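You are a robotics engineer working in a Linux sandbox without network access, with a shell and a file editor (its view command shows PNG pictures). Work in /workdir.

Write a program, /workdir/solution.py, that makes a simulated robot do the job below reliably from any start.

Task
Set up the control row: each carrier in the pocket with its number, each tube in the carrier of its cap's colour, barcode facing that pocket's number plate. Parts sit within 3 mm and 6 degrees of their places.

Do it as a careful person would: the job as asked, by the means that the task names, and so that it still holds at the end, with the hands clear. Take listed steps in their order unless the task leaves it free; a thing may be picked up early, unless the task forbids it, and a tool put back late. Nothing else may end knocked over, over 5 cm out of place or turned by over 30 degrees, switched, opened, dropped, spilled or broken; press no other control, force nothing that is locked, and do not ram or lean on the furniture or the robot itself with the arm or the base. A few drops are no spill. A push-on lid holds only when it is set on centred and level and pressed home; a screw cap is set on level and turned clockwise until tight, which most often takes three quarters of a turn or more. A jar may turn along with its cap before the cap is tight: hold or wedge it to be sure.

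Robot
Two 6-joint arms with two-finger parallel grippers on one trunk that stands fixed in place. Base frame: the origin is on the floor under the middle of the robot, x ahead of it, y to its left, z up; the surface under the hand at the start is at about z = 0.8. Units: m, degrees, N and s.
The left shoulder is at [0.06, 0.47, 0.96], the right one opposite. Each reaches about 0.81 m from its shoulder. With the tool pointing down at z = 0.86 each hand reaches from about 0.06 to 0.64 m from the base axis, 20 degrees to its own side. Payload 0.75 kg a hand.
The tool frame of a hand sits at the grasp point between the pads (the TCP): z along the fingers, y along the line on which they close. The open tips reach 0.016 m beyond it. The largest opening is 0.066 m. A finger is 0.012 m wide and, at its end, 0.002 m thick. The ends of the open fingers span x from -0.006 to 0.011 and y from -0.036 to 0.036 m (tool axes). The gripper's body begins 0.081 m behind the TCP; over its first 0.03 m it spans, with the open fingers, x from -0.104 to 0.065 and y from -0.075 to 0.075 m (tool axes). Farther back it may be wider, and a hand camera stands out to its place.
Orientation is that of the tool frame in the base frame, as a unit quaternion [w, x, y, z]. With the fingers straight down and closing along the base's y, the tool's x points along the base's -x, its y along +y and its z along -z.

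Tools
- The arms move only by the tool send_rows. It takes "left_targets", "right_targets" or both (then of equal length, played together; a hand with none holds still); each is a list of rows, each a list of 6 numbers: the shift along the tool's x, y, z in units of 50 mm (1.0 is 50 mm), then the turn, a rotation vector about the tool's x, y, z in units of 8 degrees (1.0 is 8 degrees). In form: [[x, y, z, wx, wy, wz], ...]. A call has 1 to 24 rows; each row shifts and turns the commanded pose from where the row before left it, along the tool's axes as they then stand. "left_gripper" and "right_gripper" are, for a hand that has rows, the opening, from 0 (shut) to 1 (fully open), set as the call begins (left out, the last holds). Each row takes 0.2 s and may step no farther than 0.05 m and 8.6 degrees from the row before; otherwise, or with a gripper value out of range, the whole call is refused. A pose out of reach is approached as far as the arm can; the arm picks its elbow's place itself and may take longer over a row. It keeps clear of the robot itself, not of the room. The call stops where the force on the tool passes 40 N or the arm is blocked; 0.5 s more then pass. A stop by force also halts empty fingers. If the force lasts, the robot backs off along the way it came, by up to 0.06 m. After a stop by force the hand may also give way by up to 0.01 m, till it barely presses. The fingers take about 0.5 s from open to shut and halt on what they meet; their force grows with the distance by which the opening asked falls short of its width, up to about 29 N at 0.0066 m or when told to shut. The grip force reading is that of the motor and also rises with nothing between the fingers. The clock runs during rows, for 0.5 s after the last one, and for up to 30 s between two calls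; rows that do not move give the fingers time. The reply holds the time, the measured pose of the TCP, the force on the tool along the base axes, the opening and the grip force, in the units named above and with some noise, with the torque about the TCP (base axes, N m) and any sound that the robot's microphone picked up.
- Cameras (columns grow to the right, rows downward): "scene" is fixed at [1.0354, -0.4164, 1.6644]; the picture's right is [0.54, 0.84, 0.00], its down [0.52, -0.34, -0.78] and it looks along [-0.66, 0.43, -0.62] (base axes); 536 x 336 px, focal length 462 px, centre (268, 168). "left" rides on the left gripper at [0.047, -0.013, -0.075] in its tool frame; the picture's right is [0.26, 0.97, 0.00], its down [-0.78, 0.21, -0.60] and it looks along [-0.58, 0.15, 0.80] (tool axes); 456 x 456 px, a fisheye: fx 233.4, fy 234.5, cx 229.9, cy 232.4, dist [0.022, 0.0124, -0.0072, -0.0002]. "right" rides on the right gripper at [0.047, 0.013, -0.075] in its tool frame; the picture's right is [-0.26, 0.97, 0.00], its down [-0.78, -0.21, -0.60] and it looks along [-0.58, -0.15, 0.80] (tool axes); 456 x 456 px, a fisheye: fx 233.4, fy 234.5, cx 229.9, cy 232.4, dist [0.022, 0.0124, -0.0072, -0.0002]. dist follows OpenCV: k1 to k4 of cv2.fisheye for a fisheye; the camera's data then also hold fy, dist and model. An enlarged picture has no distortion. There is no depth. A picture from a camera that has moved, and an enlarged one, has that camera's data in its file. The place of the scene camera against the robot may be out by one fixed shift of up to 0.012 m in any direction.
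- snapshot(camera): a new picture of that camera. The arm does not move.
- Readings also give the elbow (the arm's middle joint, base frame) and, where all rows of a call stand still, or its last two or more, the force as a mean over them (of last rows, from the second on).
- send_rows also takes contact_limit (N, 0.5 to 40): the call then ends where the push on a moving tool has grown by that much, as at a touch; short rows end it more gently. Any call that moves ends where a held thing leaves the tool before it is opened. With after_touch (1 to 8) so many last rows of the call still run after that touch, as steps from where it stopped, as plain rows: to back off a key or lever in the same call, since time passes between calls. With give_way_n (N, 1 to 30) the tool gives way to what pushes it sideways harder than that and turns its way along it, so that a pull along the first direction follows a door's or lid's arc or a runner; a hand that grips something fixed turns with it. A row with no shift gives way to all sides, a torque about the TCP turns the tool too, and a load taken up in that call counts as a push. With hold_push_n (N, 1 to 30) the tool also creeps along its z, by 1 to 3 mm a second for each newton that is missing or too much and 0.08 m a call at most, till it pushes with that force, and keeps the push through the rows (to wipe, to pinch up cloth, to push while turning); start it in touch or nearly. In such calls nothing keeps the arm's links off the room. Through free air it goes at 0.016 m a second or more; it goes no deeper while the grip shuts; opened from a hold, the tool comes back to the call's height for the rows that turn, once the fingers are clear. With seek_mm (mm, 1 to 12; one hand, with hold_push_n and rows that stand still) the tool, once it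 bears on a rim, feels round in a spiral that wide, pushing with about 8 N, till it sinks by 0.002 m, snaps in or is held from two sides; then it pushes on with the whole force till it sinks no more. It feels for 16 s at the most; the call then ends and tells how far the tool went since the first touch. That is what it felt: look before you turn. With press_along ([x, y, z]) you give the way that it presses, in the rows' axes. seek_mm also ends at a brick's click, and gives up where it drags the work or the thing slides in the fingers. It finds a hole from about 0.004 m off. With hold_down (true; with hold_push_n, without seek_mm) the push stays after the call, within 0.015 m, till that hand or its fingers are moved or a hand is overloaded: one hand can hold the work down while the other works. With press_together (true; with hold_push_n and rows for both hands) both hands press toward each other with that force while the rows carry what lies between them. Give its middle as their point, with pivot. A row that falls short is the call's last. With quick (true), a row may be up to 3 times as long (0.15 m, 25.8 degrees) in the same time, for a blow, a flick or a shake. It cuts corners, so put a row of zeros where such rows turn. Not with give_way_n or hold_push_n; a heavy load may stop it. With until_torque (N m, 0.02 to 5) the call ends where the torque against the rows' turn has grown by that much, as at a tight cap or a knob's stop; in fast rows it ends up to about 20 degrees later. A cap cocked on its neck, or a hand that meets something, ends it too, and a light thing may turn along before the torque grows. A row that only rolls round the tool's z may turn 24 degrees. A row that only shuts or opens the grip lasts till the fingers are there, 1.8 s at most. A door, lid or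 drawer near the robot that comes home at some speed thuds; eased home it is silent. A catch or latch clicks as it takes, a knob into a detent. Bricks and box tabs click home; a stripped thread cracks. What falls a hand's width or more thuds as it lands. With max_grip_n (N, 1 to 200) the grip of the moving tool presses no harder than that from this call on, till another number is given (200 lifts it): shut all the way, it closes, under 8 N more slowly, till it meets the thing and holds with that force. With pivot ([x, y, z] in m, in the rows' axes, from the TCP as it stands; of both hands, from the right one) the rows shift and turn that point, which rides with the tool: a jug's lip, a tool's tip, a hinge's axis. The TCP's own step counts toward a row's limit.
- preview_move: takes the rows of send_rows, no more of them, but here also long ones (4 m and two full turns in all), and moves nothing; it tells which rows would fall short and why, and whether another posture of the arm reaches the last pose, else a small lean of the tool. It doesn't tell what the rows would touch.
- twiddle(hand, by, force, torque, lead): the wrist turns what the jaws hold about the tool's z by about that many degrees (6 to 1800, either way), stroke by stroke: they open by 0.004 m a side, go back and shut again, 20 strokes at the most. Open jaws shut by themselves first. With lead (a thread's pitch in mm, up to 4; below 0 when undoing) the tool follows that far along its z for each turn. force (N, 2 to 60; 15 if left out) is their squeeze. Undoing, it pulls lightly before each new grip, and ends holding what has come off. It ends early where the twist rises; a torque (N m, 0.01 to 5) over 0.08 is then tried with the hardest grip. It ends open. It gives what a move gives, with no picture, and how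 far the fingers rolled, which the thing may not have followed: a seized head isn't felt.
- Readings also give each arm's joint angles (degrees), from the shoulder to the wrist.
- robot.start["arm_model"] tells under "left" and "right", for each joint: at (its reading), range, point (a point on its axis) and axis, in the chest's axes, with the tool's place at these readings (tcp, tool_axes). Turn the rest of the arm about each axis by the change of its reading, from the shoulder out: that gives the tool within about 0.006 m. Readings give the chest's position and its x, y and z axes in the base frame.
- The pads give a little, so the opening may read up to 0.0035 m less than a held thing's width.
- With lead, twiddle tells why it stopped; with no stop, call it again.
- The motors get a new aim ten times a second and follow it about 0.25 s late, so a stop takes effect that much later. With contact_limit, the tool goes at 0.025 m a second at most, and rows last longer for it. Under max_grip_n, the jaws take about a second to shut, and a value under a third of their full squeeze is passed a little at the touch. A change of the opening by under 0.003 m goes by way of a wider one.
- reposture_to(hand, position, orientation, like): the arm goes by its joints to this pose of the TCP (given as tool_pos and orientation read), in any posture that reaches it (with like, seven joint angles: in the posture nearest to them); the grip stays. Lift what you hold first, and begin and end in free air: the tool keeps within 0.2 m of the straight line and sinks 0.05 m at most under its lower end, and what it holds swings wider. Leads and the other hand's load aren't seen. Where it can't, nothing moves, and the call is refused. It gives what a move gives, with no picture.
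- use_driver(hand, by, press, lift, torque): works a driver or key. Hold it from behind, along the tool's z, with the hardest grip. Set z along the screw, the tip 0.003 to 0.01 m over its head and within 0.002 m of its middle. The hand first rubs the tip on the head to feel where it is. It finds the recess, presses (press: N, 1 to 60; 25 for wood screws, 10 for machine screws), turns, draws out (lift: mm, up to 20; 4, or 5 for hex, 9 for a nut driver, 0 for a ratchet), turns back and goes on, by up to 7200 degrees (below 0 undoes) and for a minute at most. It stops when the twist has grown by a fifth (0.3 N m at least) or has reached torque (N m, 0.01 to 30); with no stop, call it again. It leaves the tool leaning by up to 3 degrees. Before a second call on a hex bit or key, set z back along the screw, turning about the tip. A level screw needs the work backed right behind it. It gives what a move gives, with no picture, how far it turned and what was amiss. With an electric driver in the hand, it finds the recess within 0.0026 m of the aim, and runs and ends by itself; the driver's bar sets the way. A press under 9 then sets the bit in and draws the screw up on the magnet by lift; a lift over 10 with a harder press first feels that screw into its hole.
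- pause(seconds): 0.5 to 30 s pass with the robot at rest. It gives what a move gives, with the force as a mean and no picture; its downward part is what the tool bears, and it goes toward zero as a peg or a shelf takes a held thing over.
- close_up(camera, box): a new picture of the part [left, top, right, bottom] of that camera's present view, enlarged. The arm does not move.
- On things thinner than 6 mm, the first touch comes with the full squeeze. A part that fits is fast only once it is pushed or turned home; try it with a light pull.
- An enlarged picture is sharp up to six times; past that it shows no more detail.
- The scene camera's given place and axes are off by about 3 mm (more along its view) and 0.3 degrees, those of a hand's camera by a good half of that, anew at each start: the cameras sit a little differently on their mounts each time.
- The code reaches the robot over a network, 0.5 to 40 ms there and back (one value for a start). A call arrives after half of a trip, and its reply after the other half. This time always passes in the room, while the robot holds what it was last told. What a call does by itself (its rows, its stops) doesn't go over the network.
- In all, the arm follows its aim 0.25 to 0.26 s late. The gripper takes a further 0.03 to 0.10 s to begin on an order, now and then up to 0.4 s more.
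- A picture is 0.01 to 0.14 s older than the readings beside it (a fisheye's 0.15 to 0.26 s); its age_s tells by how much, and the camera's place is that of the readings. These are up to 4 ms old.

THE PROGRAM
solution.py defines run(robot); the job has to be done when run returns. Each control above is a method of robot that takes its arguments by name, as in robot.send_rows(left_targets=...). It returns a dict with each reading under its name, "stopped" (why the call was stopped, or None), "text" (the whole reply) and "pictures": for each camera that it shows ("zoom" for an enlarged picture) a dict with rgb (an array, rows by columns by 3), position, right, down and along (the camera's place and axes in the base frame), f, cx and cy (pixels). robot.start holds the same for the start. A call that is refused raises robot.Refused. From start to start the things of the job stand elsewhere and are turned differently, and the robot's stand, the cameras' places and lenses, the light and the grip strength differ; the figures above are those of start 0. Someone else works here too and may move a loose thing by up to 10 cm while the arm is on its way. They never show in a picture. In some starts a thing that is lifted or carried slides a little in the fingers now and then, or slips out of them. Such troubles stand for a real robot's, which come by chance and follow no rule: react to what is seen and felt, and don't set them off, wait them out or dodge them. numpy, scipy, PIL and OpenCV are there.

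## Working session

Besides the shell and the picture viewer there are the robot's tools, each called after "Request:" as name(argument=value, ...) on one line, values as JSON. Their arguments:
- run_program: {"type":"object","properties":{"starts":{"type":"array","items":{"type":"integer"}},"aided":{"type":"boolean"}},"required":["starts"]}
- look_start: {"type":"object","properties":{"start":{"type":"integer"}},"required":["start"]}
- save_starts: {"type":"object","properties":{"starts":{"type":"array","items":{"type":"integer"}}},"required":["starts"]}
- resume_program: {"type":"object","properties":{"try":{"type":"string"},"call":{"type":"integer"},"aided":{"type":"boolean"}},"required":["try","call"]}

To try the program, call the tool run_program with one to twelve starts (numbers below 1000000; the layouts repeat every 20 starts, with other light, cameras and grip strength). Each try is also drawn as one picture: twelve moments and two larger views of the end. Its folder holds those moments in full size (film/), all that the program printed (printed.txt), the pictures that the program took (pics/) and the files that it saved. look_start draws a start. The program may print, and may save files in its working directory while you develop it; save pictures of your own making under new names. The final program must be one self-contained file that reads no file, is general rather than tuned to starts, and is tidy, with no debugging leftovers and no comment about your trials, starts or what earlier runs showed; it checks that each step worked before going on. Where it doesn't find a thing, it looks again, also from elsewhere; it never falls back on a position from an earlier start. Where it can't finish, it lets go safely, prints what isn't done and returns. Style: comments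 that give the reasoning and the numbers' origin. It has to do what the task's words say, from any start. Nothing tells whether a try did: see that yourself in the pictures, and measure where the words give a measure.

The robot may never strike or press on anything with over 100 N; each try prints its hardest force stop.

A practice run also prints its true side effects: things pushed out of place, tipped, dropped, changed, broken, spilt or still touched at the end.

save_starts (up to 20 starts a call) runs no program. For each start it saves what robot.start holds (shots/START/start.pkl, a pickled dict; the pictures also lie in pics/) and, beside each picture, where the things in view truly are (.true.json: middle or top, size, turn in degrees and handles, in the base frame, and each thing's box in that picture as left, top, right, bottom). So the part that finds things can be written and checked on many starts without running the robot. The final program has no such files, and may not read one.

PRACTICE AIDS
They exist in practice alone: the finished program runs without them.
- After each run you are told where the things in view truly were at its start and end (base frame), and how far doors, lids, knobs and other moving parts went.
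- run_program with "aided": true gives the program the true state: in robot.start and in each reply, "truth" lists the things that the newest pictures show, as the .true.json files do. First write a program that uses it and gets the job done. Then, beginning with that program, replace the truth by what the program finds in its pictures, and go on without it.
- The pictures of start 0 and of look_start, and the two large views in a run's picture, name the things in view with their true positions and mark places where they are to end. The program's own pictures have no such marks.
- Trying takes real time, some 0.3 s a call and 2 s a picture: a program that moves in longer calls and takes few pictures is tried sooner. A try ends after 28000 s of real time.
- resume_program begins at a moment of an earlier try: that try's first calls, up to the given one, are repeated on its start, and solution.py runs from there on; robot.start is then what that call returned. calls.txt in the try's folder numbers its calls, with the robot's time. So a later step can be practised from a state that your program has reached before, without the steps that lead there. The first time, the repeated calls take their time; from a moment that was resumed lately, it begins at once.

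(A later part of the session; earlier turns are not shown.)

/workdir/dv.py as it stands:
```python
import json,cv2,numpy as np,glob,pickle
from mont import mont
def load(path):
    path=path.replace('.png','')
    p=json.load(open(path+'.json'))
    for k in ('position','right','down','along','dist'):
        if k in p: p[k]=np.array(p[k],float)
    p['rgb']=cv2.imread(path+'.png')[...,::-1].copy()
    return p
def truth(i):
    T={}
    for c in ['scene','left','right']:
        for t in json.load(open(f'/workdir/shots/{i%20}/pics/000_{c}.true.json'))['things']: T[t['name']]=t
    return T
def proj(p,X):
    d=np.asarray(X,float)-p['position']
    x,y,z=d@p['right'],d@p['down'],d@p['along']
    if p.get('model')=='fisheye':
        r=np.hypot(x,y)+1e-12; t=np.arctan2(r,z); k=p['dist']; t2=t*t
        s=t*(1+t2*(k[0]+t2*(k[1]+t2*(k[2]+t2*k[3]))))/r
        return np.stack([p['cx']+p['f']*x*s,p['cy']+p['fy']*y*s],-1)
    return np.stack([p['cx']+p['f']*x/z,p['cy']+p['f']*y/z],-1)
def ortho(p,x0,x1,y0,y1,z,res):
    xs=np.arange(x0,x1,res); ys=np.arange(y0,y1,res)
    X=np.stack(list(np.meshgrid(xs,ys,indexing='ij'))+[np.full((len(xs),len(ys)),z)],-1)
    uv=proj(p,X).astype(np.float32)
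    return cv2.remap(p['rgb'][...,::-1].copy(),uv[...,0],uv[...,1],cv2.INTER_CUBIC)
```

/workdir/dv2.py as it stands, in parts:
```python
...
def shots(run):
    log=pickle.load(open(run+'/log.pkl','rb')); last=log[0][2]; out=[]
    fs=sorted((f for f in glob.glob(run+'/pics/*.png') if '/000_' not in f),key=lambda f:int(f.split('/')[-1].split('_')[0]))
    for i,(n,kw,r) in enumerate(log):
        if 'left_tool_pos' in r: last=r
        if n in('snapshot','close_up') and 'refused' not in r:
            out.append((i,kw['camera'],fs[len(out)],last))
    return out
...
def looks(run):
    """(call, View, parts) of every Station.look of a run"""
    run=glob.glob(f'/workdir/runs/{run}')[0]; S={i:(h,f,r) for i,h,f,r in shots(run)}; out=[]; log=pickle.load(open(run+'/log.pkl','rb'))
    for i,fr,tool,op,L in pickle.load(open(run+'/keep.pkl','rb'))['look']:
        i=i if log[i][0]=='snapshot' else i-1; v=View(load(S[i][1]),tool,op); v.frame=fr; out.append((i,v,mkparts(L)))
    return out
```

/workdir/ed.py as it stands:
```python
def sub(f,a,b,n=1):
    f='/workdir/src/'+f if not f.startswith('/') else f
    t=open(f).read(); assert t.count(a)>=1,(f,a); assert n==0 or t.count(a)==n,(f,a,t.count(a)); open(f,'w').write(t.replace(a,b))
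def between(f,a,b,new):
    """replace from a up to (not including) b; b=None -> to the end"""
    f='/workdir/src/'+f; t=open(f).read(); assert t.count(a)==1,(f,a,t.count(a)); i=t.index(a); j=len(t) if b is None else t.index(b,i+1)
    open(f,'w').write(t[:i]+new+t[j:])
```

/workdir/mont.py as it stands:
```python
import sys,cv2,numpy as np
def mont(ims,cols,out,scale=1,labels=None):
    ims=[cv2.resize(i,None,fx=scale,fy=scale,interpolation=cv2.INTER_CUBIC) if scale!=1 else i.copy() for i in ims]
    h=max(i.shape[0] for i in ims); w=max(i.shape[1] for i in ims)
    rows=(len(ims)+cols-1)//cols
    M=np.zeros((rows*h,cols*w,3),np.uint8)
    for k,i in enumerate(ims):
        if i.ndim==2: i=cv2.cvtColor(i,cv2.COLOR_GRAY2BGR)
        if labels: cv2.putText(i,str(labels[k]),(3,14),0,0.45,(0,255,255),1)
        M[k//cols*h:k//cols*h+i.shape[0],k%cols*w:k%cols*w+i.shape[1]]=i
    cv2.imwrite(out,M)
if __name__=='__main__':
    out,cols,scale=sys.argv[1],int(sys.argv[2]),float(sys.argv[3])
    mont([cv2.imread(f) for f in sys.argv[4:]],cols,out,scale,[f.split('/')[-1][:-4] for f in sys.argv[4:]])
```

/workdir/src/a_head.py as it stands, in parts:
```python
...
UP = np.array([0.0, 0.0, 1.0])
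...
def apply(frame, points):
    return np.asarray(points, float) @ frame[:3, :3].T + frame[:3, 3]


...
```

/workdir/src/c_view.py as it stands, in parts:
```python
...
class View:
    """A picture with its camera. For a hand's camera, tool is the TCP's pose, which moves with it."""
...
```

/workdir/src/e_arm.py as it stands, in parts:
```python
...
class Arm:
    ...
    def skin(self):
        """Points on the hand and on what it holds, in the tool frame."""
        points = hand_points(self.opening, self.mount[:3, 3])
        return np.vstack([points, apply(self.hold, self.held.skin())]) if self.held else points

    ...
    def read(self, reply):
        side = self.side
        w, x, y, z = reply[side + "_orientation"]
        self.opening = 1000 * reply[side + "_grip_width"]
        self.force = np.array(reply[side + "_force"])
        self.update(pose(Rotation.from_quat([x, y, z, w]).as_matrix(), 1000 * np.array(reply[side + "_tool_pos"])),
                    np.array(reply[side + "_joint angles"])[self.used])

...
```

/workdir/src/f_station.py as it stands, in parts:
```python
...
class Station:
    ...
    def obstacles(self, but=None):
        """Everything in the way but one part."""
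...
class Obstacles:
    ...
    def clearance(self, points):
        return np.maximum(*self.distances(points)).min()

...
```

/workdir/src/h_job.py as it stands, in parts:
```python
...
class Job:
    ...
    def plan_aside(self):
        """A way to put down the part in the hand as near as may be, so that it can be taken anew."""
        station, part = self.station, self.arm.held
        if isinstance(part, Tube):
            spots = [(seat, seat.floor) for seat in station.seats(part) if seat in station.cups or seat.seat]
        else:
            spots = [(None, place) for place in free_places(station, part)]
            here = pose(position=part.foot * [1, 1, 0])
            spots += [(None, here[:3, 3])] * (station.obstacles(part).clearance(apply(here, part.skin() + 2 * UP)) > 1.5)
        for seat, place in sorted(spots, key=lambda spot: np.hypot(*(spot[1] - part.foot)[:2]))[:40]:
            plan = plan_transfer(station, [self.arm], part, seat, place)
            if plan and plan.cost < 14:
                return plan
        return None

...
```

Request:
run_program(starts=[0,11,8,12,15,16], aided=true)

```text
start 0: the program ran to its end; ended at 325 s after 232 calls; force stops 0; side effects: none; picture: runs/018_start0/film.png
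truly, at the start (base frame, m): red banded carrier middle [0.265, 0.175, 0.823], turned -127.0 degrees; yellow banded carrier middle [0.332, 0.175, 0.823], turned 11.0 degrees; green banded carrier middle [0.345, 0.098, 0.823], turned -117.0 degrees; blue banded carrier middle [0.358, 0.021, 0.823], turned 151.0 degrees; grey banded carrier middle [0.436, 0.216, 0.823], turned 11.0 degrees; red capped control tube middle [0.305, -0.078, 0.845], turned -40.0 degrees; yellow capped control tube middle [0.305, -0.166, 0.845], turned -125.0 degrees; green capped control tube middle [0.305, -0.034, 0.845], turned -80.0 degrees; blue capped control tube middle [0.305, -0.122, 0.845], turned -155.0 degrees; far left drawer middle [0.378, -0.006, 0.626], slid to 0.0 (shut 0.0, open 0.36)
truly, at the end (base frame, m): red banded carrier middle [0.468, 0.136, 0.828], turned -117.0 degrees; yellow banded carrier middle [0.458, 0.077, 0.828], turned 0.0 degrees; green banded carrier middle [0.456, 0.02, 0.828], turned -132.0 degrees; blue banded carrier middle [0.355, 0.002, 0.823], turned 148.0 degrees; grey banded carrier middle [0.374, -0.032, 0.82], turned 121.0 degrees; red capped control tube middle [0.38, 0.033, 0.807], turned 176.0 degrees; yellow capped control tube middle [0.475, -0.011, 0.817], turned 67.0 degrees; green capped control tube middle [0.443, -0.017, 0.822], turned 59.0 degrees; blue capped control tube middle [0.459, -0.064, 0.821], turned -149.0 degrees; flat-top tube carrier middle [0.559, -0.546, 0.913], turned -65.0 degrees; sample tube middle [0.61, -0.539, 0.946], turned -30.0 degrees; funnel-mouth tube carrier middle [0.61, -0.539, 0.913], turned -80.0 degrees
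truly, parts that move: far left drawer slides from 0 (shut) to 360 (open) mm: 0 at the start, 0 to 0 on the way, 0 at the end

start 11: the program ran to its end; ended at 318 s after 235 calls; force stops 0; side effects: qc tube3 on the floor; picture: runs/018_start11/film.png
truly, at the start (base frame, m): red banded carrier middle [0.298, 0.153, 0.823], turned -177.0 degrees; yellow banded carrier middle [0.371, 0.14, 0.823], turned -15.0 degrees; green banded carrier middle [0.306, 0.075, 0.823], turned -75.0 degrees; blue banded carrier middle [0.353, -0.032, 0.823], turned 112.0 degrees; grey banded carrier middle [0.463, 0.245, 0.823], turned -32.0 degrees; red capped control tube middle [0.305, -0.078, 0.845], turned -40.0 degrees; yellow capped control tube middle [0.305, -0.166, 0.845], turned -125.0 degrees; green capped control tube middle [0.305, -0.034, 0.845], turned -80.0 degrees; blue capped control tube middle [0.305, -0.122, 0.845], turned -155.0 degrees; far left drawer middle [0.378, -0.006, 0.626], slid to 0.0 (shut 0.0, open 0.36)
truly, at the end (base frame, m): red banded carrier middle [0.468, 0.136, 0.828], turned -167.0 degrees; yellow banded carrier middle [0.458, 0.079, 0.828], turned -25.0 degrees; green banded carrier middle [0.456, 0.019, 0.828], turned -78.0 degrees; blue banded carrier middle [0.363, -0.037, 0.818], turned 158.0 degrees; grey banded carrier middle [0.458, -0.06, 0.838], turned -25.0 degrees; red capped control tube middle [0.351, -0.074, 0.813], turned -11.0 degrees; yellow capped control tube middle [0.404, 0.04, 0.811], turned 131.0 degrees; blue capped control tube middle [0.391, -0.027, 0.811], turned 160.0 degrees; flat-top tube carrier middle [0.559, -0.546, 0.913], turned -65.0 degrees; sample tube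 middle [0.61, -0.539, 0.946], turned -30.0 degrees; funnel-mouth tube carrier middle [0.61, -0.539, 0.913], turned -80.0 degrees
truly, parts that move: far left drawer slides from 0 (shut) to 360 (open) mm: 0 at the start, 0 to 0 on the way, 0 at the end; middle left drawer slides from 0 (shut) to 360 (open) mm: 0 at the start, 0 to 0 on the way, 0 at the end

start 8: the program ran to its end; ended at 386 s after 240 calls; force stops 0; side effects: none; picture: runs/018_start8/film.png
truly, at the start (base frame, m): red banded carrier middle [0.377, 0.039, 0.823], turned -66.0 degrees; yellow banded carrier middle [0.33, 0.184, 0.823], turned 82.0 degrees; green banded carrier middle [0.365, 0.124, 0.823], turned 173.0 degrees; blue banded carrier middle [0.308, -0.046, 0.823], turned -83.0 degrees; grey banded carrier middle [0.428, 0.182, 0.823], turned -41.0 degrees; red capped control tube middle [0.355, -0.128, 0.845], turned -40.0 degrees; yellow capped control tube middle [0.355, -0.216, 0.845], turned -125.0 degrees; green capped control tube middle [0.355, -0.084, 0.845], turned -80.0 degrees; blue capped control tube middle [0.355, -0.172, 0.845], turned -155.0 degrees
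truly, at the end (base frame, m): red banded carrier middle [0.518, 0.085, 0.828], turned -57.0 degrees; yellow banded carrier middle [0.381, 0.148, 0.818], turned 7.0 degrees; green banded carrier middle [0.506, -0.029, 0.828], turned -153.0 degrees; blue banded carrier middle [0.509, -0.088, 0.828], turned -104.0 degrees; grey banded carrier middle [0.466, -0.111, 0.828], turned -62.0 degrees; red capped control tube middle [0.502, -0.001, 0.82], turned -95.0 degrees; yellow capped control tube middle [0.473, -0.06, 0.817], turned 97.0 degrees; green capped control tube middle [0.406, -0.094, 0.808], turned -11.0 degrees; blue capped control tube middle [0.498, -0.096, 0.891], turned -146.0 degrees; flat-top tube carrier middle [0.609, -0.596, 0.913], turned -65.0 degrees; sample tube middle [0.66, -0.589, 0.946], turned -30.0 degrees; funnel-mouth tube carrier middle [0.66, -0.589, 0.913], turned -80.0 degrees
truly, parts that move: far left drawer slides from 0 (shut) to 360 (open) mm: 0 at the start, 0 to 0 on the way, 0 at the end

start 12: the program ran to its end; ended at 351 s after 263 calls; force stops 0; side effects: none; picture: runs/018_start12/film.png
truly, at the start (base frame, m): red banded carrier middle [0.326, 0.05, 0.823], turned -116.0 degrees; yellow banded carrier middle [0.269, 0.192, 0.823], turned 87.0 degrees; green banded carrier middle [0.418, -0.183, 0.823], turned 175.0 degrees; blue banded carrier middle [0.382, 0.132, 0.823], turned 138.0 degrees; grey banded carrier middle [0.364, 0.228, 0.823], turned -67.0 degrees; red capped control tube middle [0.305, -0.078, 0.845], turned -40.0 degrees; yellow capped control tube middle [0.305, -0.166, 0.845], turned -125.0 degrees; green capped control tube middle [0.305, -0.034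, 0.845], turned -80.0 degrees; blue capped control tube middle [0.305, -0.122, 0.845], turned -155.0 degrees; far left drawer middle [0.378, -0.006, 0.626], slid to 0.0 (shut 0.0, open 0.36)
truly, at the end (base frame, m): red banded carrier middle [0.468, 0.136, 0.828], turned -101.0 degrees; yellow banded carrier middle [0.459, 0.077, 0.828], turned 82.0 degrees; green banded carrier middle [0.363, -0.157, 0.818], turned 6.0 degrees; blue banded carrier middle [0.459, -0.039, 0.828], turned 159.0 degrees; grey banded carrier middle [0.475, -0.104, 0.829], turned -100.0 degrees; red capped control tube middle [0.323, 0.016, 0.808], turned 18.0 degrees; yellow capped control tube middle [0.4, -0.02, 0.845], turned -122.0 degrees; green capped control tube middle [0.383, -0.004, 0.84], turned -75.0 degrees; blue capped control tube middle [0.35, -0.082, 0.808], turned 152.0 degrees; flat-top tube carrier middle [0.559, -0.546, 0.913], turned -65.0 degrees; sample tube middle [0.61, -0.539, 0.946], turned -30.0 degrees; funnel-mouth tube carrier middle [0.61, -0.539, 0.913], turned -80.0 degrees
truly, parts that move: far left drawer slides from 0 (shut) to 360 (open) mm: 0 at the start, 0 to 0 on the way, 0 at the end; middle left drawer slides from 0 (shut) to 360 (open) mm: 0 at the start, 0 to 0 on the way, 0 at the end

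start 15: the program ran to its end; ended at 337 s after 241 calls; force stops 0; side effects: qc puck1 on the floor; picture: runs/018_start15/film.png
truly, at the start (base frame, m): red banded carrier middle [0.373, -0.167, 0.823], turned -27.0 degrees; yellow banded carrier middle [0.301, 0.245, 0.823], turned 127.0 degrees; green banded carrier middle [0.418, 0.225, 0.823], turned 8.0 degrees; blue banded carrier middle [0.282, 0.163, 0.823], turned 81.0 degrees; grey banded carrier middle [0.356, 0.124, 0.823], turned 68.0 degrees; red capped control tube middle [0.305, -0.078, 0.845], turned -40.0 degrees; yellow capped control tube middle [0.305, -0.166, 0.845], turned -125.0 degrees; green capped control tube middle [0.305, -0.034, 0.845], turned -80.0 degrees; blue capped control tube middle [0.305, -0.122, 0.845], turned -155.0 degrees; far left drawer middle [0.378, -0.006, 0.626], slid to 0.0 (shut 0.0, open 0.36); flat-top tube carrier middle [0.559, -0.546, 0.913], turned -65.0 degrees; sample tube middle [0.61, -0.539, 0.946], turned -30.0 degrees; funnel-mouth tube carrier middle [0.61, -0.539, 0.913], turned -80.0 degrees
truly, at the end (base frame, m): red banded carrier middle [0.077, 0.633, 0.018], turned 71.0 degrees; yellow banded carrier middle [0.459, 0.078, 0.828], turned 122.0 degrees; green banded carrier middle [0.455, 0.02, 0.828], turned -11.0 degrees; blue banded carrier middle [0.459, -0.039, 0.828], turned 106.0 degrees; grey banded carrier middle [0.35, 0.173, 0.818], turned -117.0 degrees; red capped control tube middle [0.47, 0.048, 0.818], turned 82.0 degrees; yellow capped control tube middle [0.349, -0.183, 0.808], turned -154.0 degrees; green capped control tube middle [0.352, -0.001, 0.808], turned -33.0 degrees; blue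 capped control tube middle [0.362, -0.104, 0.808], turned -63.0 degrees; flat-top tube carrier middle [0.559, -0.546, 0.913], turned -65.0 degrees; sample tube middle [0.61, -0.539, 0.946], turned -30.0 degrees; funnel-mouth tube carrier middle [0.61, -0.539, 0.913], turned -80.0 degrees; middle left drawer middle [0.378, -0.485, 0.626], slid to 0.0 (shut 0.0, open 0.36)
truly, parts that move: far left drawer slides from 0 (shut) to 360 (open) mm: 0 at the start, 0 to 0 on the way, 0 at the end; middle left drawer slides from 0 (shut) to 360 (open) mm: 0 at the start, 0 to 0 on the way, 0 at the end

start 16: the program ran to its end; ended at 399 s after 262 calls; force stops 0; side effects: none; picture: runs/018_start16/film.png
truly, at the start (base frame, m): red banded carrier middle [0.461, -0.002, 0.823], turned -84.0 degrees; yellow banded carrier middle [0.581, 0.228, 0.823], turned -94.0 degrees; green banded carrier middle [0.452, 0.256, 0.823], turned 73.0 degrees; blue banded carrier middle [0.348, 0.153, 0.823], turned -7.0 degrees; grey banded carrier middle [0.421, 0.162, 0.823], turned 66.0 degrees; red capped control tube middle [0.405, -0.078, 0.845], turned -40.0 degrees; yellow capped control tube middle [0.405, -0.166, 0.845], turned -125.0 degrees; green capped control tube middle [0.405, -0.034, 0.845], turned -80.0 degrees; blue capped control tube middle [0.405, -0.122, 0.845], turned -155.0 degrees; far left drawer middle [0.478, -0.006, 0.626], slid to 0.0 (shut 0.0, open 0.36)
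truly, at the end (base frame, m): red banded carrier middle [0.568, 0.135, 0.828], turned -74.0 degrees; yellow banded carrier middle [0.557, 0.079, 0.828], turned -70.0 degrees; green banded carrier middle [0.556, 0.019, 0.828], turned 74.0 degrees; blue banded carrier middle [0.486, -0.014, 0.827], turned -17.0 degrees; grey banded carrier middle [0.48, 0.125, 0.823], turned 58.0 degrees; red capped control tube middle [0.462, -0.069, 0.814], turned 100.0 degrees; yellow capped control tube middle [0.529, 0.042, 0.845], turned -115.0 degrees; green capped control tube middle [0.428, 0.006, 0.808], turned -167.0 degrees; blue capped control tube middle [0.47, -0.035, 0.807], turned -154.0 degrees; flat-top tube carrier middle [0.659, -0.546, 0.913], turned -65.0 degrees
truly, parts that move: far left drawer slides from 0 (shut) to 360 (open) mm: 0 at the start, 0 to 0 on the way, 0 at the end; middle left drawer slides from 0 (shut) to 360 (open) mm: 0 at the start, 0 to 0 on the way, 0 at the end
```

```bash
cd /workdir; python3 - <<'E'
from ed import *
sub('h_job.py',"""            spots += [(None, here[:3, 3])] * (station.obstacles(part).clearance(apply(here, part.skin() + 2 * UP)) > 1.5)
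""","""            if station.obstacles(part).clearance(apply(here, part.skin() + 2 * UP)) > 1.5:
                spots.append((None, here[:3, 3]))
""")
E
cat > /tmp/a.py <<'E'
exec(open('/workdir/dv2.py').read())
ims=[]
for s in (0,11,8,12,15,16):
    run=f'runs/018_start{s}'
    S=shots(run); sc=[f for i,h,f,r in S if h=='scene']
    a=cv2.imread(sc[-2]); v=View(load(sc[-2]))
    b=cv2.imread(sc[-1]); c=cv2.imread(sc[-3]); print(b.shape,c.shape)
    ims.append(np.hstack([cv2.resize(x,(int(x.shape[1]*300/x.shape[0]),300)) for x in (c,b)]))
w=max(i.shape[1] for i in ims); ims=[np.pad(i,((0,0),(0,w-i.shape[1]),(0,0))) for i in ims]
cv2.imwrite('v/a.png',np.vstack([np.hstack(ims[k:k+2]) for k in (0,2,4)]))
E
python3 /tmp/a.py; for s in 0 11 8 12 15 16; do grep -hE 'DROP|TROUBLE' runs/018_start$s/notes.txt | cut -c1-80 | tr '\n' ';' | sed 's/  */ /g'; echo; done
```

```text
(336, 536, 3) (336, 536, 3)
(336, 536, 3) (336, 536, 3)
(336, 536, 3) (336, 536, 3)
(336, 536, 3) (336, 536, 3)
(336, 536, 3) (336, 536, 3)
(336, 536, 3) (336, 536, 3)
107 DROP yellow tube [-35.3 -25.3 60.2] 3.10;131 DROP blue tube [-11.0 -59.5 64.9] 1.31;149 DROP red tube [-80.5 -31.2 55.3] 0.57;172 DROP green tube [-73.6 -25.3 57.0] 0.83;189 TROUBLE the right arm does not reach there;189 DROP blue carrier [-92.9 -15.7 38.8] 0.70;207 DROP grey carrier [ -8.5 -46.9 51.5] 0.94;
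108 DROP yellow tube [ 0.1 46.9 71.6] 0.89;132 DROP blue tube [ -8.9 -64.4 63.8] 1.12;150 DROP red tube [-96.2 -49.9 58.5] 0.59;172 DROP green tube [-128.1 -29.9 51.3] 0.79;191 DROP blue carrier [-50.1 -35.9 149.8] 55.05;210 DROP grey carrier [ 8.0 -84.0 26.7] 1.52;
67 TROUBLE the green carrier is not where it was;112 DROP yellow tube [-20.7 11.7 62.4] 0.88;130 DROP blue tube [ -7.3 -65.1 60.3] 1.04;151 DROP red tube [-7.5 69.7 57.5] 3.34;176 DROP green tube [-97.9 -36.2 47.2] 1.05;196 DROP yellow carrier [-114.8 143.9 50.8] 54.40;214 DROP grey carrier [-41.8 -83.6 27.6] 0.60;
127 DROP blue tube [-119.2 -123.0 42.5] 0.63;147 DROP red tube [-102.9 -43.9 52.0] 1.35;172 DROP green tube [-71.7 -23.2 56.0] 0.82;197 DROP yellow tube [-54.3 -38.2 57.7] 1.62;217 DROP green carrier [ -40.9 -131.4 54.3] 54.75;238 DROP grey carrier [ 4.2 -94.1 48.5] 0.71;
112 DROP yellow tube [-124.6 -163.5 42.7] 1.00;135 DROP blue tube [-60.2 -91.1 62.1] 0.24;155 DROP red tube [-11.3 73.1 66.5] 0.51;177 DROP green tube [-117.5 -42.5 45.5] 1.09;197 DROP grey carrier [-85.3 66.0 87.1] 59.49;216 DROP red carrier [ 6.1 80.0 60.8] 0.39;
122 DROP blue tube [-62.5 -95.8 55.4] 0.71;147 DROP red tube [-108.7 -63.1 38.7] 0.73;171 DROP green tube [-134.9 -50.2 45.6] 2.02;194 DROP yellow tube [-24.4 22.8 64.1] 1.11;213 TROUBLE the right arm was stopped: stopped in row 10 (right hand): the arm w;213 DROP grey carrier [-83.5 79.2 52.1] 42.57;232 DROP blue carrier [-57.1 -37.2 28.7] 0.73;
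```

View /workdir/v/a.png

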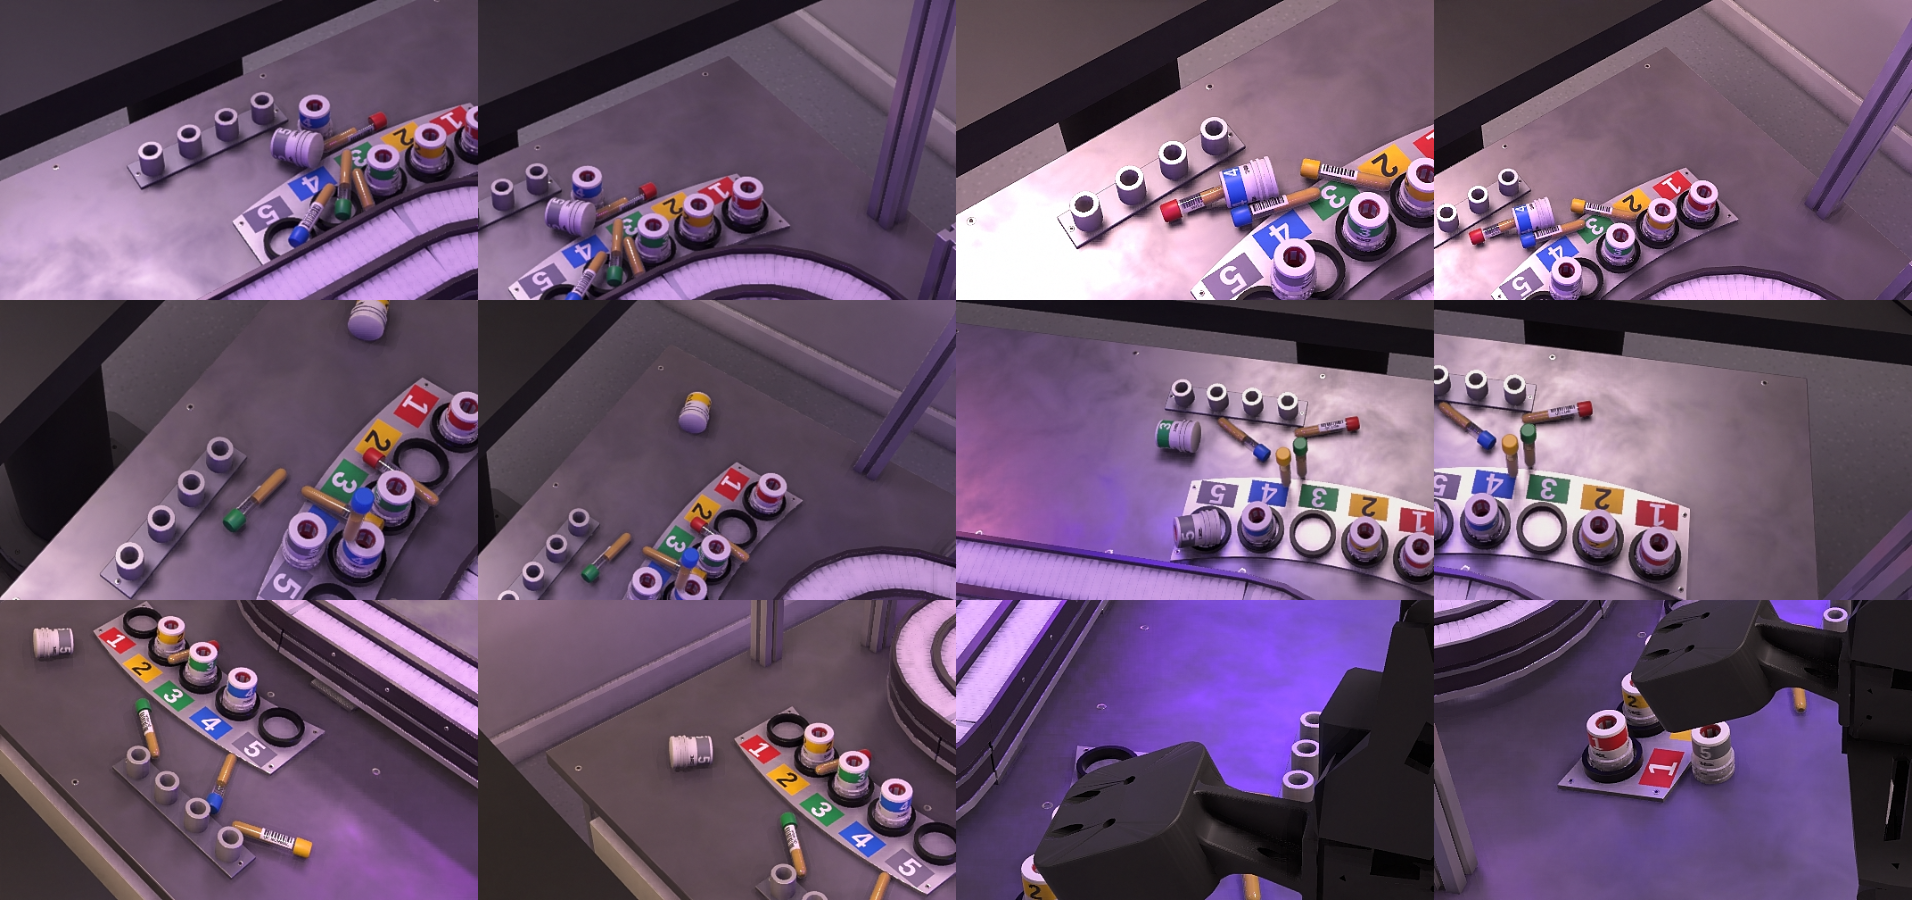

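```bash
cd /workdir; cat > /tmp/a.py <<'E'
exec(open('/workdir/dv2.py').read())
ims=[]
for s,ks in ((0,(-6,-3)),(11,(-7,-3)),(12,(-8,-4)),(15,(-2,-3))):
    L=looks(f'018_start{s}')
    for k in ks: ims.append(np.clip(L[k][1].rgb[...,::-1],0,255).astype(np.uint8))
cv2.imwrite('v/a.png',np.vstack([np.hstack(ims[:4]),np.hstack(ims[4:])]))
E
python3 /tmp/a.py
```

```text
(no output)
```

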